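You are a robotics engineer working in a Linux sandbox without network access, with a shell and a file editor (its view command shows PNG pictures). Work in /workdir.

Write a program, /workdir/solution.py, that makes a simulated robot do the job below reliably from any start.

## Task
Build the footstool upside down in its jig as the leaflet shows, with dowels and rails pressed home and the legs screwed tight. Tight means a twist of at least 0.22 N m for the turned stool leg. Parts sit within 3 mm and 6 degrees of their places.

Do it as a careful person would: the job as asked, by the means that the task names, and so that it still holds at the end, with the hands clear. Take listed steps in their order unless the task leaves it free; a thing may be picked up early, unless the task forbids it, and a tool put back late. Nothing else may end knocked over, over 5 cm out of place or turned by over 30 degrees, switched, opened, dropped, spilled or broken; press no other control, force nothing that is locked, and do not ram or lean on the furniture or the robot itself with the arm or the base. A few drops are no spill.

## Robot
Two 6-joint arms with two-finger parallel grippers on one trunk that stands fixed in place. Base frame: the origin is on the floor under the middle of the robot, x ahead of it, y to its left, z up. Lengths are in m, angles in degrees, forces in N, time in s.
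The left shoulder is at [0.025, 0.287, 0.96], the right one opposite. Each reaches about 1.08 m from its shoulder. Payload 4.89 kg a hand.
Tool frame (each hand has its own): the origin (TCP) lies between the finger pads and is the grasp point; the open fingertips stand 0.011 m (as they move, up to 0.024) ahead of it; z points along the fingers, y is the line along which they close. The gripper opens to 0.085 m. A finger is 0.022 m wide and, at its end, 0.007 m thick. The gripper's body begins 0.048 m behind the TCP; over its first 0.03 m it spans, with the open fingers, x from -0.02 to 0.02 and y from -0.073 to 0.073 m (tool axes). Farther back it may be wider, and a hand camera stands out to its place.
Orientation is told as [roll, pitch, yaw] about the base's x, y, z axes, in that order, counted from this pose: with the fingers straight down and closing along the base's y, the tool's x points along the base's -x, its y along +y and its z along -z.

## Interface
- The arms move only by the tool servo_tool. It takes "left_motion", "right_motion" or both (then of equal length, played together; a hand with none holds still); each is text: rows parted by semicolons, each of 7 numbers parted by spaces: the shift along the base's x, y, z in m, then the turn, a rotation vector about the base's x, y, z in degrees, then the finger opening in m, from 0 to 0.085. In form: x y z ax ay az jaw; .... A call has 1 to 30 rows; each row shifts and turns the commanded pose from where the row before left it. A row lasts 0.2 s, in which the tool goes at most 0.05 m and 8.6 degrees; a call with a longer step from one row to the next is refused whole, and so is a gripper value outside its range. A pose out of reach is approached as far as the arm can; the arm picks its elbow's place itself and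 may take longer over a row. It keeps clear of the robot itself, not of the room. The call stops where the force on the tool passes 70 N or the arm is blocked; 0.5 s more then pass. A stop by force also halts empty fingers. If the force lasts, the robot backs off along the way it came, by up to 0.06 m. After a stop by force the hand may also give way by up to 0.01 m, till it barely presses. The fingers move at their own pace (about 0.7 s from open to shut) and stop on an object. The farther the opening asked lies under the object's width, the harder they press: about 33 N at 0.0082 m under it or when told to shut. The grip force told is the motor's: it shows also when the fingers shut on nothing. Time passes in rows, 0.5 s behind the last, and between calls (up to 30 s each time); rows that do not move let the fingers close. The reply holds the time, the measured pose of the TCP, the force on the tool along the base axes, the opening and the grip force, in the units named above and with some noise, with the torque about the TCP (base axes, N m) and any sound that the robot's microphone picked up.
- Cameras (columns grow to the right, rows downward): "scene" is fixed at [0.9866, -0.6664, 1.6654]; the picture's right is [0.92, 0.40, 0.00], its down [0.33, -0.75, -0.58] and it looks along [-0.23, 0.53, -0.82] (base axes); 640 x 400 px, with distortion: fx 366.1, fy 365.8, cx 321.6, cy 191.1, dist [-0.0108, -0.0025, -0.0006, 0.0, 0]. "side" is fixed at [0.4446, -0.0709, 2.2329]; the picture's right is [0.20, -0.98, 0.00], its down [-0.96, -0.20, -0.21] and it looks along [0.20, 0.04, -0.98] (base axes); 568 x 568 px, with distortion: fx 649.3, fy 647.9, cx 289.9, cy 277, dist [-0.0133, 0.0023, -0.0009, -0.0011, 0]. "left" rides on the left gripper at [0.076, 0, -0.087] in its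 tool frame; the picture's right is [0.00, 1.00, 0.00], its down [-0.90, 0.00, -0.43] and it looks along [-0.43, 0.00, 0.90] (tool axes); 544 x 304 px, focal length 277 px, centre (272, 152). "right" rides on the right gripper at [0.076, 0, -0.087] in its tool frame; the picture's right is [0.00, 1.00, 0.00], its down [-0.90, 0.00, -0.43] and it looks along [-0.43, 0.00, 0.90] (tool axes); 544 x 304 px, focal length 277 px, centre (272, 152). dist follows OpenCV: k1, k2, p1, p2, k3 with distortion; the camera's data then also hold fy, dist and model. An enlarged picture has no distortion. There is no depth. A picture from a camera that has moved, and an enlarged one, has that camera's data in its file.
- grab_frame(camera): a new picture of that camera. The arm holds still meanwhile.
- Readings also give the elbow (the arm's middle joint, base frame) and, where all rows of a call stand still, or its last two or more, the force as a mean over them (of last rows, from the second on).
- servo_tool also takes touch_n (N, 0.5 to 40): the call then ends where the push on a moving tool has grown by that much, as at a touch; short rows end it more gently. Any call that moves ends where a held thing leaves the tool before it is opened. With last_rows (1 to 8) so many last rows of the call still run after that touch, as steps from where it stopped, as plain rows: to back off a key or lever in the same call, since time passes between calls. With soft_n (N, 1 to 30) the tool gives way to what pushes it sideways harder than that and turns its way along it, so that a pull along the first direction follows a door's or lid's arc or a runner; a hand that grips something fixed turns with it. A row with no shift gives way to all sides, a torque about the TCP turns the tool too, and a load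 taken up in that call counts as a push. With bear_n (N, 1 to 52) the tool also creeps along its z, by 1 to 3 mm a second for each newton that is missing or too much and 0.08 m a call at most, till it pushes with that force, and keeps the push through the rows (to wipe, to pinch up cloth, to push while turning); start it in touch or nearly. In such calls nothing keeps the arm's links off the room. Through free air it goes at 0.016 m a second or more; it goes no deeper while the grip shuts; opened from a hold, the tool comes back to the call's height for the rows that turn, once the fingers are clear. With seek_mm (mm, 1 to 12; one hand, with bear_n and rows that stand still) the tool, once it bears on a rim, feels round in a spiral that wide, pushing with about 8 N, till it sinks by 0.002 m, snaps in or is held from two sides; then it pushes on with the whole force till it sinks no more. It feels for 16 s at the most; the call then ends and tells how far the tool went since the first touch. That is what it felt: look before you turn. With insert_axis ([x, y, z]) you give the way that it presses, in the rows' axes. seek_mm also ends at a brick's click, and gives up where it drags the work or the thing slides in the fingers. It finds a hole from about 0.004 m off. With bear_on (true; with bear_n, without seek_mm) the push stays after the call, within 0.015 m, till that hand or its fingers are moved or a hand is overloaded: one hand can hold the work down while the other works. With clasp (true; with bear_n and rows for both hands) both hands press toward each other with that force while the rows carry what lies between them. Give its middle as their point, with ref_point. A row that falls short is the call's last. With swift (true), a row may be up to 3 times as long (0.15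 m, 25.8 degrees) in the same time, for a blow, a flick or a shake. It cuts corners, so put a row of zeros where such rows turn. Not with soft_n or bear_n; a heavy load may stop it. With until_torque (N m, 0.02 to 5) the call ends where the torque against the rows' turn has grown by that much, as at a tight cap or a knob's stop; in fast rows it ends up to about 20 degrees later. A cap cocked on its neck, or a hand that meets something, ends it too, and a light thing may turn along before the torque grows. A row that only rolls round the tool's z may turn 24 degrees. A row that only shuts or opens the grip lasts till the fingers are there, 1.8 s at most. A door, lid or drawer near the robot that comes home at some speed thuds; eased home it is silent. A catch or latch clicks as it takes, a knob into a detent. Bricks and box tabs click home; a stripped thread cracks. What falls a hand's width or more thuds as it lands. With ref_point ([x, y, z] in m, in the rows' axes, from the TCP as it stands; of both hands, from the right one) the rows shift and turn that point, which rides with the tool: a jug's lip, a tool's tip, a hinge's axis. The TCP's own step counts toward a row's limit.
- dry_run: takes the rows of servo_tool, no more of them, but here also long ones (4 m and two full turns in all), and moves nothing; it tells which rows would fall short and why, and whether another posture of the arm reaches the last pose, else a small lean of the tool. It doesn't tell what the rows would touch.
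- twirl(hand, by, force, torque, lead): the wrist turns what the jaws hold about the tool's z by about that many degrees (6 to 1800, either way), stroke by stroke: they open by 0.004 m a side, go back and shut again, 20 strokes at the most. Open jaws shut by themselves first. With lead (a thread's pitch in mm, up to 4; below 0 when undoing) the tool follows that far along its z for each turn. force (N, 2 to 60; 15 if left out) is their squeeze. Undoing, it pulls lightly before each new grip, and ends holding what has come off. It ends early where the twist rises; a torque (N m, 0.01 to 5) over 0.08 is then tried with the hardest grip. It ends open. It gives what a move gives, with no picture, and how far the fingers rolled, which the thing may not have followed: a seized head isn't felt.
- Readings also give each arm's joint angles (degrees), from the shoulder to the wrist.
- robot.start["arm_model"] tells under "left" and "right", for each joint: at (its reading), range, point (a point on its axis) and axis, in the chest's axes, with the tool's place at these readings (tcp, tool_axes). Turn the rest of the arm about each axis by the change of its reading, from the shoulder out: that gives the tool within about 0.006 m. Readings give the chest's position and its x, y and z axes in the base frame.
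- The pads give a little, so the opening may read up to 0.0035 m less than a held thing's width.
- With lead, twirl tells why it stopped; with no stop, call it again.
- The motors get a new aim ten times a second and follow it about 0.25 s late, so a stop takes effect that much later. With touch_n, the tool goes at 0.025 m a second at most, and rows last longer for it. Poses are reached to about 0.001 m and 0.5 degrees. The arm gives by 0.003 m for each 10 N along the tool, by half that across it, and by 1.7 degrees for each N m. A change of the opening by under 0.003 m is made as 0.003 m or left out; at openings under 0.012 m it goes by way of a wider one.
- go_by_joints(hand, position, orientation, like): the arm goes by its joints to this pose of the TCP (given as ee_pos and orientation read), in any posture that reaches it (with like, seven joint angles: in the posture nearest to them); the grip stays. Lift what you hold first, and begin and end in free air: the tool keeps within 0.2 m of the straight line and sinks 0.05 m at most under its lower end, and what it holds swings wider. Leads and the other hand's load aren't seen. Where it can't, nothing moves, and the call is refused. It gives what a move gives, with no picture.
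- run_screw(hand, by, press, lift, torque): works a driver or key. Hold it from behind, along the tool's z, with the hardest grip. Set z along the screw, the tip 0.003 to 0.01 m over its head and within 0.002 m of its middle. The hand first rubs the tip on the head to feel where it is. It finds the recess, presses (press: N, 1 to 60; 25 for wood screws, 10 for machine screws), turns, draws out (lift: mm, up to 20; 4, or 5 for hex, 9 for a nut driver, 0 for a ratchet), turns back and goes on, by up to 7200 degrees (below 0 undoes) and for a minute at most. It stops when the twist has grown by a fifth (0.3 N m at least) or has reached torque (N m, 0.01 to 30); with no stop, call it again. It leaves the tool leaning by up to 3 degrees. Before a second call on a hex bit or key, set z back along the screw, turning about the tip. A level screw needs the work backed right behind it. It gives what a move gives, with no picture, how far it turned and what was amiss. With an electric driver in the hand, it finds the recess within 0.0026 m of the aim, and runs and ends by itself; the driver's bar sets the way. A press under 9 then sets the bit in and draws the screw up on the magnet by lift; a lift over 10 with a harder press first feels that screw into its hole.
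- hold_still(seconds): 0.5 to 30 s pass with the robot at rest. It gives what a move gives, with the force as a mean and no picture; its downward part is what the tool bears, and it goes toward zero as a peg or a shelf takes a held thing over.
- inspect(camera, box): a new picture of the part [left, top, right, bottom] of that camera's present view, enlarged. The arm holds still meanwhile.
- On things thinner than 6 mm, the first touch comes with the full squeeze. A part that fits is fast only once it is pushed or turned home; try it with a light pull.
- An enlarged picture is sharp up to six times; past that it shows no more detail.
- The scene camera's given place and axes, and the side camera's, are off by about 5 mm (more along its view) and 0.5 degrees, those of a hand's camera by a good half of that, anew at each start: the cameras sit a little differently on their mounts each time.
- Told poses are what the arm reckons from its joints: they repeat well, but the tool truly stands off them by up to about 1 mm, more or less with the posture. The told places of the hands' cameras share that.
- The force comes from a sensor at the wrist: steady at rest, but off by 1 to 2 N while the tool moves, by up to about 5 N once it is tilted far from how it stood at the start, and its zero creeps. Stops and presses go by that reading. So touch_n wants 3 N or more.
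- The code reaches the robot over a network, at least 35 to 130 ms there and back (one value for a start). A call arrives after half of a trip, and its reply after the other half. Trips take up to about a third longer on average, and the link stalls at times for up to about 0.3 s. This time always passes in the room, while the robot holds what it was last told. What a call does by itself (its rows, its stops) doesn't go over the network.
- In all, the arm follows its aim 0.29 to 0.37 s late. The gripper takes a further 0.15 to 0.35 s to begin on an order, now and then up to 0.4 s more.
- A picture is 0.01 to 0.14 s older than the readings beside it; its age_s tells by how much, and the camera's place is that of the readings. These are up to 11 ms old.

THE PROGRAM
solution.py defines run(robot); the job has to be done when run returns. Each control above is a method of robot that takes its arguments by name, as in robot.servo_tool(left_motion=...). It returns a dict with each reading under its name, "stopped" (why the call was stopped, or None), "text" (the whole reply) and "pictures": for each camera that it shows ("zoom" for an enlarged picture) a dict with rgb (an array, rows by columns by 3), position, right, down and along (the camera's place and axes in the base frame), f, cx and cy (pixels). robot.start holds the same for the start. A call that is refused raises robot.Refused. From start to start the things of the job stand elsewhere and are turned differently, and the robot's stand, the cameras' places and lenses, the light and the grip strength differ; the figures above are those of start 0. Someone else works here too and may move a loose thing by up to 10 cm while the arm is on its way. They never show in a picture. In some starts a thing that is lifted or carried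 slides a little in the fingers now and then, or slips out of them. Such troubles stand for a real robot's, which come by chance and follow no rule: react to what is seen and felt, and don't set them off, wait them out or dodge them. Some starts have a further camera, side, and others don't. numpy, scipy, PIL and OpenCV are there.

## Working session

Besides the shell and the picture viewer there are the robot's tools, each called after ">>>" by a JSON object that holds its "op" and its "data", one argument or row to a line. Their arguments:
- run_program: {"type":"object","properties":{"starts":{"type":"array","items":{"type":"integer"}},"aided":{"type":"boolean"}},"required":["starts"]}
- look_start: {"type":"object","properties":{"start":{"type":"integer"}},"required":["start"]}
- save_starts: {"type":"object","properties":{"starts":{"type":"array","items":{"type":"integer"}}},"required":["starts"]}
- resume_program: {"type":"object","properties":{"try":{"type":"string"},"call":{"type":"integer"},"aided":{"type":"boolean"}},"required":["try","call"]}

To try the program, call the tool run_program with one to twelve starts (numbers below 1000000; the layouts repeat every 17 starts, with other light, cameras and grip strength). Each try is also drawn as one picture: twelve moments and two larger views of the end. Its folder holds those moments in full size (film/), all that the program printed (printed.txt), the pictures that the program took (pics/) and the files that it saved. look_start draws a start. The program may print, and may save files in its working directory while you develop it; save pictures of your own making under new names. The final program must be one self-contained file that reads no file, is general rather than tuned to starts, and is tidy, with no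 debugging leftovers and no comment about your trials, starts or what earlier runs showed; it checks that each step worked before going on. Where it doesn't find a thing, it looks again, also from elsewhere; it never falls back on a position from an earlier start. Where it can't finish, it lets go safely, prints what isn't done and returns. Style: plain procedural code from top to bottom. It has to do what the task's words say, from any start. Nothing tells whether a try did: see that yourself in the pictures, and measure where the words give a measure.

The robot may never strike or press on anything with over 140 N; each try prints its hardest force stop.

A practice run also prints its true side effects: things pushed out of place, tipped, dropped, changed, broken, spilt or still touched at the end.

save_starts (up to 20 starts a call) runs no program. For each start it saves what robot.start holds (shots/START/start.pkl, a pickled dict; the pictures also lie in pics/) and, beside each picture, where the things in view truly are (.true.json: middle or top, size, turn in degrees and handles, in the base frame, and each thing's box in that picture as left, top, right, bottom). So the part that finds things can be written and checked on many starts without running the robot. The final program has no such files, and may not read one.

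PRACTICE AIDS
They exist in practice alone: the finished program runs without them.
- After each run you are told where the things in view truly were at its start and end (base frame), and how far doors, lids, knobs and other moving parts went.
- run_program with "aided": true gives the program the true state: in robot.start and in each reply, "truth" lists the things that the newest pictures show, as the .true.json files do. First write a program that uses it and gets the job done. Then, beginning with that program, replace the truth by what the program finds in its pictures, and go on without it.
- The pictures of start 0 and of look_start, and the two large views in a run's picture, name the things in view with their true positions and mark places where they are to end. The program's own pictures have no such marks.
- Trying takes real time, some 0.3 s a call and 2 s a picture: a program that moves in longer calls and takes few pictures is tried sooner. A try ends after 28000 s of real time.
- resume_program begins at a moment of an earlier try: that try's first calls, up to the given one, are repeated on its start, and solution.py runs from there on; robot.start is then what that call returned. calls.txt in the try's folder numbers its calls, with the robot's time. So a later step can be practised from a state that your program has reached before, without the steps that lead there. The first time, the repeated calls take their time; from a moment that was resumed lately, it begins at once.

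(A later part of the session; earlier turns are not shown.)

```bash
cd /workdir; ls -la . src dev data runs v | head -150
```

```text
.:
total 88
drwxr-xr-x 10 agent agent  4096 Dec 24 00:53 .
drwxr-xr-x 22 root  root   4096 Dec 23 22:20 ..
drwxr-xr-x  2 agent agent  4096 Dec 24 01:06 data
drwxr-xr-x  2 agent agent  4096 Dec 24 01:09 dev
drwxr-xr-x  2 agent agent  4096 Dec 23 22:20 pics
drwxr-xr-x 29 agent agent  4096 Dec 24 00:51 runs
drwxr-xr-x 19 agent agent  4096 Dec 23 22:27 shots
-rw-r--r--  1 agent agent 41656 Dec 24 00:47 solution.py
drwxr-xr-x  2 agent agent  4096 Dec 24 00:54 src
drwxr-xr-x  3 agent agent  4096 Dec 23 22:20 start0
drwxr-xr-x  2 agent agent  4096 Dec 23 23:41 v

data:
total 213508
drwxr-xr-x  2 agent agent     4096 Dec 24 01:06 .
drwxr-xr-x 10 agent agent     4096 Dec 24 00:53 ..
-rw-r--r--  1 agent agent     7741 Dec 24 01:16 m0.pkl
-rw-r--r--  1 agent agent     7750 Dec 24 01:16 m1.pkl
-rw-r--r--  1 agent agent     7750 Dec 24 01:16 m10.pkl
-rw-r--r--  1 agent agent     7750 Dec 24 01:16 m11.pkl
-rw-r--r--  1 agent agent     7729 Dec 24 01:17 m12.pkl
-rw-r--r--  1 agent agent     7750 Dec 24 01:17 m13.pkl
-rw-r--r--  1 agent agent     7729 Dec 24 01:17 m14.pkl
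-rw-r--r--  1 agent agent     7750 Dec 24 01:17 m15.pkl
-rw-r--r--  1 agent agent     7750 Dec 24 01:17 m16.pkl
-rw-r--r--  1 agent agent     7750 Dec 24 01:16 m2.pkl
-rw-r--r--  1 agent agent     7741 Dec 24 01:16 m3.pkl
-rw-r--r--  1 agent agent     7741 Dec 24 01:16 m4.pkl
-rw-r--r--  1 agent agent     7558 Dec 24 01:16 m5.pkl
-rw-r--r--  1 agent agent     7741 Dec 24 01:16 m6.pkl
-rw-r--r--  1 agent agent     7750 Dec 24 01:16 m7.pkl
-rw-r--r--  1 agent agent     7750 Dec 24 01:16 m8.pkl
-rw-r--r--  1 agent agent     7750 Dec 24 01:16 m9.pkl
-rw-r--r--  1 agent agent 12733324 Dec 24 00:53 s0.pkl
-rw-r--r--  1 agent agent 12733325 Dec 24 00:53 s1.pkl
-rw-r--r--  1 agent agent 12733319 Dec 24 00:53 s10.pkl
-rw-r--r--  1 agent agent 12733327 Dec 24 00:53 s11.pkl
-rw-r--r--  1 agent agent 12733320 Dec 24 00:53 s12.pkl
-rw-r--r--  1 agent agent 12733319 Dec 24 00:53 s13.pkl
-rw-r--r--  1 agent agent 12733324 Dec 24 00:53 s14.pkl
-rw-r--r--  1 agent agent 12733312 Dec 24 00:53 s15.pkl
-rw-r--r--  1 agent agent 12733315 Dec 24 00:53 s16.pkl
-rw-r--r--  1 agent agent 12733326 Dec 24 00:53 s2.pkl
-rw-r--r--  1 agent agent 12733327 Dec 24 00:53 s3.pkl
-rw-r--r--  1 agent agent 12733322 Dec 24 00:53 s4.pkl
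-rw-r--r--  1 agent agent 14732867 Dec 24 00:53 s5.pkl
-rw-r--r--  1 agent agent 12733323 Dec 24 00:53 s6.pkl
-rw-r--r--  1 agent agent 12733323 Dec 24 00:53 s7.pkl
-rw-r--r--  1 agent agent 12733319 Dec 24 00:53 s8.pkl
-rw-r--r--  1 agent agent 12733321 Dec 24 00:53 s9.pkl

dev:
total 64
drwxr-xr-x  2 agent agent 4096 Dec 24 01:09 .
drwxr-xr-x 10 agent agent 4096 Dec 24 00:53 ..
-rw-r--r--  1 agent agent 2375 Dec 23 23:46 base.py
-rw-r--r--  1 agent agent  396 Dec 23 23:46 cal3.pkl
-rw-r--r--  1 agent agent  805 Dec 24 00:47 collect.py
-rw-r--r--  1 agent agent 2443 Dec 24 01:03 dims.py
-rw-r--r--  1 agent agent 1856 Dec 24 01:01 lib.py
-rw-r--r--  1 agent agent 2807 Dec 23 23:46 m1.py
-rw-r--r--  1 agent agent 1772 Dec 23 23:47 m2.py
-rw-r--r--  1 agent agent 3862 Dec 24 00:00 m3.py
-rw-r--r--  1 agent agent  788 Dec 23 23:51 sheet.py
-rw-r--r--  1 agent agent  679 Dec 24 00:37 t1.py
-rw-r--r--  1 agent agent  657 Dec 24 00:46 t2.py
-rw-r--r--  1 agent agent 1600 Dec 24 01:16 t3.py
-rw-r--r--  1 agent agent  236 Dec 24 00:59 t4.py
-rw-r--r--  1 agent agent  679 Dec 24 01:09 t5.py

runs:
total 116
drwxr-xr-x 29 agent agent 4096 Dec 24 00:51 .
drwxr-xr-x 10 agent agent 4096 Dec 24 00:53 ..
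drwxr-xr-x  4 agent agent 4096 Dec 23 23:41 002_start0
drwxr-xr-x  4 agent agent 4096 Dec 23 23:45 003_start0
drwxr-xr-x  4 agent agent 4096 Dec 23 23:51 004_start0
drwxr-xr-x  4 agent agent 4096 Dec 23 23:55 005_start0
drwxr-xr-x  4 agent agent 4096 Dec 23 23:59 006_start0
drwxr-xr-x  4 agent agent 4096 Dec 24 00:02 007_start0
drwxr-xr-x  4 agent agent 4096 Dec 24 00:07 008_start17
drwxr-xr-x  4 agent agent 4096 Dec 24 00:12 009_start17
drwxr-xr-x  4 agent agent 4096 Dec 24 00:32 010_start17
drwxr-xr-x  4 agent agent 4096 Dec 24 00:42 011_start5
drwxr-xr-x  4 agent agent 4096 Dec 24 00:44 012_start5
drwxr-xr-x  4 agent agent 4096 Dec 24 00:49 013_start0
drwxr-xr-x  4 agent agent 4096 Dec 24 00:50 013_start1
drwxr-xr-x  4 agent agent 4096 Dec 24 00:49 013_start2
drwxr-xr-x  4 agent agent 4096 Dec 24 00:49 013_start3
drwxr-xr-x  4 agent agent 4096 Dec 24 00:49 013_start4
drwxr-xr-x  4 agent agent 4096 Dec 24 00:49 013_start6
drwxr-xr-x  4 agent agent 4096 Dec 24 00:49 013_start7
drwxr-xr-x  4 agent agent 4096 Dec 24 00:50 013_start8
drwxr-xr-x  4 agent agent 4096 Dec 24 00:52 014_start10
drwxr-xr-x  4 agent agent 4096 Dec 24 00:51 014_start11
drwxr-xr-x  4 agent agent 4096 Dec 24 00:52 014_start12
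drwxr-xr-x  4 agent agent 4096 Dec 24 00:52 014_start13
drwxr-xr-x  4 agent agent 4096 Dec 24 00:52 014_start14
drwxr-xr-x  4 agent agent 4096 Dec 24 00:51 014_start15
drwxr-xr-x  4 agent agent 4096 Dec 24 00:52 014_start16
drwxr-xr-x  4 agent agent 4096 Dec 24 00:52 014_start9

src:
total 64
drwxr-xr-x  2 agent agent  4096 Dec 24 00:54 .
drwxr-xr-x 10 agent agent  4096 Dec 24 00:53 ..
-rw-r--r--  1 agent agent  9424 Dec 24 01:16 10_geometry.py
-rw-r--r--  1 agent agent 13956 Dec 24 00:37 20_robot.py
-rw-r--r--  1 agent agent  4134 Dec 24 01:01 30_views.py
-rw-r--r--  1 agent agent  8128 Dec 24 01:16 40_fitting.py
-rw-r--r--  1 agent agent 10868 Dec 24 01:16 50_finding.py

v:
total 16084
drwxr-xr-x  2 agent agent    4096 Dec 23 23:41 .
drwxr-xr-x 10 agent agent    4096 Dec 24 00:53 ..
-rw-r--r--  1 agent agent 1359944 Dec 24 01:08 a.png
-rw-r--r--  1 agent agent  331808 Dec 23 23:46 b.png
-rw-r--r--  1 agent agent 3341867 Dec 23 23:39 scene_a.png
-rw-r--r--  1 agent agent 3058936 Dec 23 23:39 scene_b.png
-rw-r--r--  1 agent agent 4405033 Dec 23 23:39 side_a.png
-rw-r--r--  1 agent agent 3948593 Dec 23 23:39 side_b.png
```

```bash
cd /workdir; cat src/10_geometry.py src/20_robot.py
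```

```text
"""Builds the footstool upside down in its jig: dowels, rails, corner blocks, legs.

The hand cameras are calibrated on the seat and find every part by fitting its outline in many
pictures. Grips and paths are checked against that model of the bench. While one hand sets a part,
the other one's camera watches from the side. Lengths are in metres, angles in degrees, and poses
are 4 x 4 matrices in the base frame.
"""
import functools
from types import SimpleNamespace

import cv2
import numpy as np
from scipy.spatial.transform import Rotation

HANDS = ("left", "right")
OTHER = {"left": "right", "right": "left"}
UP = np.array([0.0, 0.0, 1.0])
OPEN = 0.085
BENCH_HEIGHT = 0.74

# The kit, in the seat's frame: origin in the middle of its upturned face, y along its length.
SEAT_THICKNESS = 0.018
HOLES = [(a * x, b * y) for x, y in ((0.10, 0.07), (0.04, 0.13)) for a in (1, -1) for b in (1, -1)]
STUDS = [(a * 0.07, b * 0.10) for a in (1, -1) for b in (1, -1)]
STUD_HEIGHT = 0.043
DOWEL_HEIGHT = 0.0175
RAIL_HEIGHT = 0.034
BLOCK_HEIGHT = 0.031
LEG_LENGTH = 0.150
THREAD_PITCH = 0.00125
TIGHT = 0.22

job = SimpleNamespace()


class Trouble(Exception):
    """A step did not work; the hands are cleared and the bench is looked at again."""


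# ---------------------------------------------------------------- geometry

def pose(position=(0, 0, 0), turn=(0, 0, 0)):
    """The pose with this position and this rotation vector."""
    result = np.eye(4)
    result[:3, :3] = Rotation.from_rotvec(turn, degrees=True).as_matrix()
    result[:3, 3] = position
    return result


def inverse(frame):
    return np.linalg.inv(frame)


def apply(frame, points):
    """Points carried by one pose, or by each of a stack of poses."""
    return np.asarray(points) @ np.swapaxes(frame[..., :3, :3], -1, -2) + (
        frame[..., None, :3, 3] if frame.ndim > 2 else frame[:3, 3])


def shifted(frame, by):
    result = frame.copy()
    result[..., :3, 3] += by
    return result


def turned(frame, turn, about):
    return pose(about, turn) @ pose(-np.asarray(about)) @ frame


def turn_between(start, end):
    return Rotation.from_matrix(end[:3, :3] @ start[:3, :3].T).as_rotvec(degrees=True)


def length(vectors):
    return np.linalg.norm(vectors, axis=-1)


def unit(vectors):
    return vectors / np.maximum(length(vectors), 1e-12)[..., None]


def dot(a, b):
    return np.sum(a * b, axis=-1)


def circle(count):
    """Unit vectors spread evenly round the z axis."""
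    angles = np.arange(count) * 2 * np.pi / count
    return np.stack([np.cos(angles), np.sin(angles), 0 * angles], axis=1)


def grid(*axes):
    return np.stack(np.meshgrid(*axes, indexing="ij"), axis=-1).reshape(-1, len(axes))


# ---------------------------------------------------------------- shapes

# A shape's solid is bounded by planes with these normals. Its edges are rows of a point, the
# edge's direction and the normals of the two faces that meet there.
FACETS = np.vstack([circle(16), unit(circle(16) + UP), unit(circle(16) - UP), UP, -UP])


def line_edges(start, end, face, other_face, spacing):
    count = max(3, int(length(end - start) / spacing))
    return [[start + (end - start) * (k + 0.5) / count, unit(end - start), face, other_face]
            for k in range(count)]


def ring_edges(middle, radius, face, other_face, count=20):
    """A level ring; the faces' normals are given as (outward, upward)."""
    return [[middle + radius * out, np.cross(UP, out), unit(face[0] * out + face[1] * UP),
             unit(other_face[0] * out + other_face[1] * UP)] for out in circle(count)]


def bore_edges(middle, radius, chamfer, side=1):
    """The two rims of a chamfered hole in a face that looks up (side 1) or down (side -1)."""
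    middle = np.array(middle, dtype=float)
    return (ring_edges(middle, radius + chamfer, (0, side), (0, side), 12)
            + ring_edges(middle - side * chamfer * UP, radius, (-1, side), (-1, side)))


def make_shape(corners, edges, core, profile=()):
    """Core points lie a little inside the shape, all over it."""
    return SimpleNamespace(corners=corners, radius=length(corners).max(), edges=np.array(edges), core=core,
                           bounds=(corners @ FACETS.T).max(axis=0), profile=np.array(profile))


def prism(outline, low, high, spacing=0.006, marks=()):
    """An upright prism over a counter-clockwise outline, with further edges on its faces."""
    ring = np.array([[x, y, 0.0] for x, y in outline])
    following = np.roll(ring, -1, axis=0)
    sides = unit(np.cross(following - ring, UP))
    edges = []
    for a, b, side, before in zip(ring, following, sides, np.roll(sides, 1, axis=0)):
        edges += line_edges(a + high * UP, b + high * UP, UP, side, spacing)
        edges += line_edges(a + low * UP, b + low * UP, -UP, side, spacing)
        if side @ before < 0.8:
            edges += line_edges(a + low * UP, a + high * UP, side, before, 0.005)
    core = np.array([point - 0.002 * (face + other_face) for point, _, face, other_face in edges[::3]])
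    return make_shape(np.vstack([ring + low * UP, ring + high * UP]), edges + list(marks), core)


def box(x, y, z, spacing=0.006, marks=()):
    outline = [(x / 2, y / 2), (-x / 2, y / 2), (-x / 2, -y / 2), (x / 2, -y / 2)]
    return prism(outline, -z / 2, z / 2, spacing, marks)


def lathe(outline, spacing, marks=()):
    """A turned shape from (height, radius) pairs; its profile holds these and their normals."""
    heights, radii = np.array(outline).T
    along = np.arange(heights[0] + spacing / 2, heights[-1], spacing)
    slope = (np.interp(along + 0.0003, heights, radii) - np.interp(along - 0.0003, heights, radii)) / 0.0006
    normals = unit(np.stack([np.ones_like(slope), -slope], axis=1))
    edges = (ring_edges(heights[0] * UP, radii[0], (0, -1), normals[0])
             + ring_edges(heights[-1] * UP, radii[-1], (0, 1), normals[-1]) + list(marks))
    corners = np.vstack([radius * circle(16) + height * UP for height, radius in outline])
    profile = np.column_stack([along, np.interp(along, heights, radii), normals])
    core = np.vstack([(radius - 0.002) * circle(6) + height * UP for height, radius, _, _ in profile[1:-1:3]])
    return make_shape(corners, edges, core, profile)


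def rail(size, holes):
    marks = [edge for x in (-holes, holes) for edge in bore_edges((x, 0, -RAIL_HEIGHT / 2), 0.0052, 0.001, -1)]
    return box(size, 0.02, RAIL_HEIGHT, 0.008, marks)


def seat():
    outline = [np.sign(circle(4)[k] + circle(4)[(k + 1) % 4])[:2] * (0.108, 0.138) + 0.012 * out[:2]
               for k in range(4) for out in np.roll(circle(16), -4 * k, axis=0)[:5]]
    marks = [edge for x, y in HOLES for edge in bore_edges((x, y, 0), 0.0051, 0.0012)]
    return prism(outline, -SEAT_THICKNESS, 0, 0.008, marks)


SHAPES = {
    "seat": seat(),
    "stud": lathe([(-STUD_HEIGHT / 2, 0.004), (STUD_HEIGHT / 2, 0.004)], 0.003),
    "stop": box(0.019, 0.044, 0.011),
    "dowel holder": box(0.076, 0.150, 0.020, 0.008, [
        edge for x, y in grid((-0.0185, 0.0185), np.arange(-1.5, 2) * 0.037)
        for edge in ring_edges(np.array([x, y, 0.01]), 0.0055, (0, 1), (0, 1), 8)]),
    "leg holder": box(0.267, 0.060, 0.018, 0.008),
    "peg": lathe([(-0.005, 0.0033), (0.005, 0.0033)], 0.003),
    "leaflet": box(0.299, 0.422, 0.004, 0.012),
    "dowel": lathe([(-0.015, 0.004), (-0.0135, 0.005), (0.0135, 0.005), (0.015, 0.004)], 0.0015),
    "long rail": rail(0.280, 0.07),
    "short rail": rail(0.179, 0.04),
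    "block": prism([(-0.0422, -0.0142), (0.0422, -0.0142), (0.0072, 0.0208), (-0.0072, 0.0208)],
                   -BLOCK_HEIGHT / 2, BLOCK_HEIGHT / 2, 0.004,
                   [edge for side in (1, -1)
                    for edge in bore_edges((0, 0, side * BLOCK_HEIGHT / 2), 0.0048, 0.001, side)]),
    "leg": lathe([(height / 1000 - LEG_LENGTH / 2, radius / 1000) for height, radius in (
        (0, 15.5), (3, 16.8), (8, 17.2), (17, 17.2), (21, 16.2), (26, 14.0), (31, 15.1), (38, 16.9),
        (46, 17.3), (55, 17.4), (118, 14.0), (128, 13.3), (136, 14.5), (143, 14.7), (150, 12.5))], 0.003),
}
PARTS = {"dowel": 8, "long rail": 2, "short rail": 2, "block": 4, "leg": 4}


def new_thing(kind, frame):
    return SimpleNamespace(kind=kind, shape=SHAPES[kind], pose=frame, score=1.0)


def without(things, *left_out):
    return [thing for thing in things if not any(thing is other for other in left_out)]


def distance(thing, points):
    """How far points lie outside a thing; negative inside it."""
    return (apply(inverse(thing.pose), points) @ FACETS.T - thing.shape.bounds).max(axis=-1)


def hidden(points, eye, things):
    """Which points cannot be seen from the eye because one of the things is in the way."""
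    result = np.zeros(len(points), dtype=bool)
    rays = points - eye
    for thing in things:
        to_middle = thing.pose[:3, 3] - eye
        share = np.clip(rays @ to_middle / dot(rays, rays), 0, 1)
        near = np.flatnonzero(length(share[:, None] * rays - to_middle) < thing.shape.radius)
        if len(near):
            room = thing.shape.bounds - 0.0003 - FACETS @ apply(inverse(thing.pose), eye)
            speed = rays[near] @ thing.pose[:3, :3] @ FACETS.T + 1e-12
            enter = np.where(speed < 0, room / speed, 0).max(axis=1)
            leave = np.where(speed > 0, room / speed, 1 - 0.001 / length(rays[near])[:, None]).min(axis=1)
            result[near] |= enter < leave
    return result


# ---------------------------------------------------------------- the robot's body

BASE = {"left": np.array([0.06, 0.42, 0.96]), "right": np.array([0.06, -0.42, 0.96])}
MIRROR = {"left": -1, "right": 1}
UPPER_ARM, FOREARM, WRIST_OFFSET, WRIST, TOOL = 0.425, 0.392, 0.134, 0.100, 0.242
JOINT_RANGE = np.radians([[-100, -85, 9, 15, 25, -171], [100, 108, 158, 255, 155, 171]])
CAMERA = pose((0.0764, 0, -0.0866), (0, -25.5, 0)) @ pose(turn=(0, 0, 90))
FINGERS_DOWN = pose(turn=(0, 180, 0))


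def arm_layout(hand, joints):
    """The tool's poses, and points along the arm's links, for rows of joint angles in radians."""
    swing, shoulder, elbow, pitch, tilt, roll = np.asarray(joints).T[..., None]
    side = MIRROR[hand]
    ahead = np.cos(swing) * (1, 0, 0) + np.sin(swing) * (0, side, 0)
    inward = side * np.cross(UP, ahead)
    lean = shoulder + elbow - pitch
    wrist_axis = np.cos(lean) * ahead - np.sin(lean) * UP
    z = np.cos(tilt) * inward - np.sin(tilt) * (np.cos(lean) * UP + np.sin(lean) * ahead)
    x = -np.cos(roll) * wrist_axis - side * np.sin(roll) * np.cross(z, wrist_axis)
    at_elbow = BASE[hand] + UPPER_ARM * (np.sin(shoulder) * ahead + np.cos(shoulder) * UP)
    at_wrist = at_elbow + FOREARM * (np.sin(shoulder + elbow) * ahead + np.cos(shoulder + elbow) * UP)
    at_hand = at_wrist + WRIST_OFFSET * inward + WRIST * wrist_axis
    tools = np.zeros(x.shape[:-1] + (4, 4))
    tools[..., :3, :] = np.stack([x, np.cross(z, x), z, at_hand + TOOL * z], axis=-1)
    tools[..., 3, 3] = 1
    links = [(BASE[hand] + 0.138 * inward, at_elbow + 0.138 * inward, 0.065, 7),
             (at_elbow, at_wrist, 0.052, 9),
             (at_wrist - 0.03 * inward, at_wrist + 0.06 * inward, 0.05, 3),
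             (at_hand - 0.13 * wrist_axis, at_hand - 0.05 * wrist_axis, 0.048, 3),
             (at_hand - 0.03 * z, at_hand + 0.06 * z, 0.047, 3)]
    centres = np.stack([a + (b - a) * k for a, b, _, count in links for k in np.linspace(0, 1, count)], axis=-2)
    return tools, centres, np.concatenate([[radius] * count for _, _, radius, count in links])


def solve_arm(hand, tools):
    """Joint angles for a stack of tool poses, with the elbow up, and which of them can be reached."""
    side, z = MIRROR[hand], tools[..., :3, 2]
    at_hand = tools[..., :3, 3] - TOOL * z - BASE[hand]
    swing = (np.arctan2(side * at_hand[..., 1], at_hand[..., 0])
             - np.arcsin(np.minimum(WRIST_OFFSET / length(at_hand[..., :2]), 1)))
    ahead = np.stack([np.cos(swing), side * np.sin(swing), 0 * swing], axis=-1)
    tilt = np.arccos(np.clip(side * dot(z, np.cross(UP, ahead)), -1, 1))
    lean = np.arctan2(-dot(z, ahead), -z[..., 2])
    out, high = dot(at_hand, ahead) - WRIST * np.cos(lean), at_hand[..., 2] + WRIST * np.sin(lean)
    elbow = np.arccos(np.clip((out ** 2 + high ** 2 - UPPER_ARM ** 2 - FOREARM ** 2)
                              / (2 * UPPER_ARM * FOREARM), -1, 1))
    shoulder = np.arctan2(out, high) - np.arctan2(FOREARM * np.sin(elbow), UPPER_ARM + FOREARM * np.cos(elbow))
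    wrist_axis = np.cos(lean)[..., None] * ahead - np.sin(lean)[..., None] * UP
    x = tools[..., :3, 0]
    roll = np.arctan2(-side * dot(x, np.cross(z, wrist_axis)), -dot(x, wrist_axis))
    joints = np.stack([swing, shoulder, elbow, shoulder + elbow - lean, tilt, roll], axis=-1)
    return joints, np.all((joints > JOINT_RANGE[0]) & (joints < JOINT_RANGE[1]), axis=-1)


def fingertip(opening):
    """How far the fingertips stand ahead of the TCP."""
    return np.sqrt(0.057 ** 2 - (opening / 2 - 0.0054) ** 2) - 0.0327


def packed(low, high, radius):
    """Balls (x, y, z, radius) that fill a box, and its corners as points."""
    axes = [np.linspace(a + radius, b - radius, int(np.ceil(max(b - a - 2 * radius, 0) / (1.5 * radius) - 0.01)) + 1)
            for a, b in zip(low, high)]
    return np.vstack([grid(*axes, [radius]), grid(*zip(low, high), [0])])


def gripper_balls(opening, pads=True):
    """The gripper as balls in its tool frame."""
    y, tip = opening / 2, fingertip(opening)
    elbow = np.array([0, 0.056 + 0.1 * opening, -0.064 - 0.27 * opening, 0.009])
    knuckle = np.array([0, y + 0.024, tip - 0.048, 0.009])
    finger = [packed((-0.018, y + 0.002, tip - 0.056), (0.018, y + 0.018, tip - 0.039), 0.008),
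              np.linspace(knuckle, elbow, 5),
              grid((-0.011, 0.011), [(y + 0.02) / 2], [(tip - 0.135) / 2], [0.009])]
    if pads:
        finger += [packed((-0.011, y, tip - 0.0375), (0.011, y + 0.007, tip), 0.0035),
                   packed((-0.0105, y + 0.003, tip - 0.04), (0.0105, y + 0.013, tip - 0.007), 0.005)]
    finger = np.vstack(finger)
    return np.vstack([finger, finger * (1, -1, 1, 1),
                      [(0, 0, -0.066, 0.02), (0, 0.02, -0.072, 0.022), (0, -0.02, -0.072, 0.022)],
                      grid([0], (-0.025, 0.025), [-0.09], [0.021]), grid([0], [0], (-0.125, -0.15), [0.042]),
                      packed((-0.054, -0.018, -0.124), (-0.03, 0.018, -0.082), 0.012),
                      [(0.082, 0, -0.1, 0.021), (0.055, 0, -0.115, 0.01)]])


def robot_balls(hand):
    """One arm with its gripper, where it is now, as balls in the base frame."""
    _, centres, radii = arm_layout(hand, joints_now(hand))
    balls = gripper_balls(job.reading[hand + "_grip_width"])
    return np.vstack([centres, apply(tool_now(hand), balls[:, :3])]), np.concatenate([radii, balls[:, 3]])


def clearance(centres, radii, things, limit=0.05):
    """For each row of balls, the least gap between them and the things, up to the limit."""
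    flat, sizes = centres.reshape(-1, 3), np.broadcast_to(radii, centres.shape[:-1]).ravel()
    gaps = np.full(len(flat), limit)
    for thing in things:
        corners = apply(thing.pose, thing.shape.corners)
        near = np.flatnonzero(flat[:, 2] - sizes < corners[:, 2].max() + limit)
        outside = np.maximum(corners.min(axis=0) - flat[near], flat[near] - corners.max(axis=0)).max(axis=1)
        near = near[outside - sizes[near] < limit]
        gaps[near] = np.minimum(gaps[near], distance(thing, flat[near]) - sizes[near])
    return gaps.reshape(centres.shape[:-1]).min(axis=-1)


def bench_clearance(centres, radii):
    """For each row of balls, the least gap between them and the bench top."""
    ahead_of_bench = job.bench_front - centres[..., 0]
    return (np.maximum(centres[..., 2] - job.bench_z, ahead_of_bench) - radii).min(axis=-1)


def arm_clearance(hand, joints, opening, things, load=None, other_arm=True):
    """For rows of joint angles, how clear the arm, its gripper and a load (balls) are of everything."""
    tools, links, link_radii = arm_layout(hand, joints)
    balls = gripper_balls(opening) if load is None else np.vstack([gripper_balls(opening), load])
    centres = np.concatenate([links, apply(tools, balls[:, :3])], axis=1)
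    radii = np.concatenate([link_radii + 0.008, balls[:, 3]])
    gaps = np.minimum(clearance(centres, radii, things), bench_clearance(centres, radii))
    big = radii > 0.0085
    big[len(radii) - (0 if load is None else len(load))::4] = True
    in_hand = big & (np.arange(len(radii)) >= len(link_radii))
    own = length(centres[:, in_hand, None] - links[:, None, :17]) - radii[in_hand, None] - link_radii[:17]
    gaps = np.minimum(gaps, own.min(axis=(1, 2)))
    if other_arm:
        theirs, sizes = robot_balls(OTHER[hand])
        theirs, sizes = theirs[sizes > 0.0075], sizes[sizes > 0.0075]
        apart = length(centres[:, big, None] - theirs) - radii[big, None] - sizes
        gaps = np.minimum(gaps, apart.min(axis=(1, 2)) - 0.03)
    return gaps


# ---------------------------------------------------------------- moving

def tool_now(hand):
    frame = pose(job.reading[hand + "_ee_pos"])
    frame[:3, :3] = Rotation.from_euler("xyz", job.reading[hand + "_orientation"], degrees=True).as_matrix()
    return frame @ FINGERS_DOWN


def joints_now(hand):
    return solve_arm(hand, tool_now(hand))[0]


def force_now(hand):
    return np.array(job.reading[hand + "_force"])


def send(hand, steps, **options):
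    """Plays rows of shift and turn, and tells why they were stopped, if they were."""
    for first in range(0, len(steps), 30):
        rows = "; ".join(" ".join(f"{value:.6f}" for value in (*step, job.opening[hand]))
                         for step in steps[first:first + 30])
        job.reading = job.robot.servo_tool(**{hand + "_motion": rows}, **options)
        job.heard += [line for line in job.reading["text"].splitlines() if line.startswith("heard")]
        stopped = job.reading["stopped"]
        if stopped and "left the tool" in stopped:
            raise Trouble("the part slipped out of the fingers")
        if stopped:
            return stopped
    return None


def still(rows):
    return [np.zeros(6)] * rows


def steps_through(tools, stride=0.035, swing=7.5):
    """Rows that lead straight from each pose to the next."""
    steps = []
    for start, end in zip(tools, tools[1:]):
        step = np.concatenate([end[:3, 3] - start[:3, 3], turn_between(start, end)])
        count = int(max(length(step[:3]) / stride, length(step[3:]) / swing)) + 1
        steps += [step / count] * count
    return steps


def move(hand, tool, stride=0.02, **options):
    """Moves the tool straight to a pose."""
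    return send(hand, steps_through([tool_now(hand), tool], stride) + still(1), **options)


def set_opening(hand, opening):
    job.opening[hand] = opening
    send(hand, still(3))


def between(hand, start, end, stride):
    """Joint angles evenly along a joint-space line, with the tool about a stride apart."""
    tools = arm_layout(hand, np.linspace(start, end, 9))[0]
    travel = length(np.diff(tools[:, :3, 3], axis=0)).max() / stride
    swing = max(length(turn_between(a, b)) for a, b in zip(tools, tools[1:])) / (stride * 220)
    return np.linspace(start, end, int(8 * max(travel, swing)) + 2)


def raised(hand, joints, rise):
    """Joint angles with the tool higher, and drawn in as far as the arm's reach needs."""
    tool = arm_layout(hand, joints)[0]
    inward = unit((BASE[hand] - tool[:3, 3]) * (1, 1, 0))
    options, reached = solve_arm(hand, np.array([shifted(tool, rise * UP + k * inward)
                                                 for k in np.arange(0, 0.2, 0.01)]))
    return options[reached.argmax()] if reached.any() else joints


def find_path(hand, start, goal, things, load=None):
    """The corners of a clear path in joint space, or None. A load stays low and over the bench."""
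    opening = max(job.opening[hand], job.reading[hand + "_grip_width"])
    ends = arm_layout(hand, [start, goal])[0][:, :3, 3]
    end_gaps = arm_clearance(hand, [start, goal], opening, things, load)
    rises = (0, 0.03, 0.06, 0.1, 0.15, 0.21, 0.28)
    lifted = {(k, rise): raised(hand, end, rise) if rise else end
              for k, end in enumerate((start, goal)) for rise in rises}
    routes = [[start, lifted[0, a], lifted[1, b], goal] for a, b in sorted(grid(rises, rises).tolist(), key=sum)]
    chance = np.random.default_rng(len(things))
    for _ in range(150):
        first, last = lifted[0, chance.choice(rises[:5])], lifted[1, chance.choice(rises[:5])]
        detour = np.clip((first + last) / 2 + chance.normal(0, (0.15, 0.15, 0.3, 0.3, 0.2, 0.6)), *JOINT_RANGE)
        routes.append([start, first, detour, last, goal])
    routes = [[corner for k, corner in enumerate(route) if k == 0 or np.any(corner != route[k - 1])]
              for route in routes]
    verdicts = {}

    def leg_is_clear(a, b, margin):
        key = a.tobytes(), b.tobytes()
        if key not in verdicts:
            joints = between(hand, a, b, 0.012)
            tools = arm_layout(hand, joints)[0]
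            allowed = (end_gaps - 0.002 + 0.1 * length(tools[:, None, :3, 3] - ends)).min(axis=1)
            verdicts[key] = arm_clearance(hand, joints, opening, things, load), allowed, tools
        gaps, allowed, tools = verdicts[key]
        over_bench = load is None or apply(tools, load[:, :3].mean(axis=0)[None])[..., 0].min() > min(
            job.bench_front + 0.06, ends[:, 0].min() - 0.03)
        return over_bench and np.all(gaps >= np.minimum(allowed, margin))

    for margin in (0.025, 0.01):
        for route in routes:
            if all(leg_is_clear(a, b, margin) for a, b in zip(route, route[1:])):
                return route
    return None


def travel(hand, tool, load=None):
    """Takes the tool to a pose by a clear path."""
    goal, reached = solve_arm(hand, tool)
    route = find_path(hand, joints_now(hand), goal, job.things, load) if reached else None
    if route is None:
        raise Trouble(f"the {hand} arm has no clear way")
    steps = []
    for a, b in zip(route, route[1:]):
        steps += steps_through(arm_layout(hand, between(hand, a, b, 0.03))[0]) + still(1)
    stopped = send(hand, steps)
    if stopped or length(tool_now(hand)[:3, 3] - tool[:3, 3]) > 0.01:
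        raise Trouble(f"the {hand} arm did not get through: {stopped}")


def aim_camera(hand, eyes, target, line=0.3):
    """Takes the camera to the first of the places that it can reach, looking at the target."""
    here = joints_now(hand)
    for eye in eyes:
        along = unit(np.asarray(target) - eye)
        right = unit(np.cross((1, 0, 0.01), along))
        camera = pose(eye)
        camera[:3, :3] = np.column_stack([right, np.cross(along, right), along])
        rolls = np.arange(-180, 180, 15)
        tools = np.array([camera @ pose(turn=(0, 0, roll)) @ pose(turn=(-6, 0, 0)) @ inverse(CAMERA)
                          for roll in rolls])
        joints, reached = solve_arm(hand, tools)
        cost = length(joints - here) * 0.3 + line * np.abs(np.sin(np.radians(rolls))) + np.abs(joints[:, 4] - np.pi / 2)
        reached &= arm_clearance(hand, joints, job.opening[hand], job.things) > 0.02
        if reached.any():
            travel(hand, tools[np.where(reached, cost, np.inf).argmin()])
            return True
    return False
```

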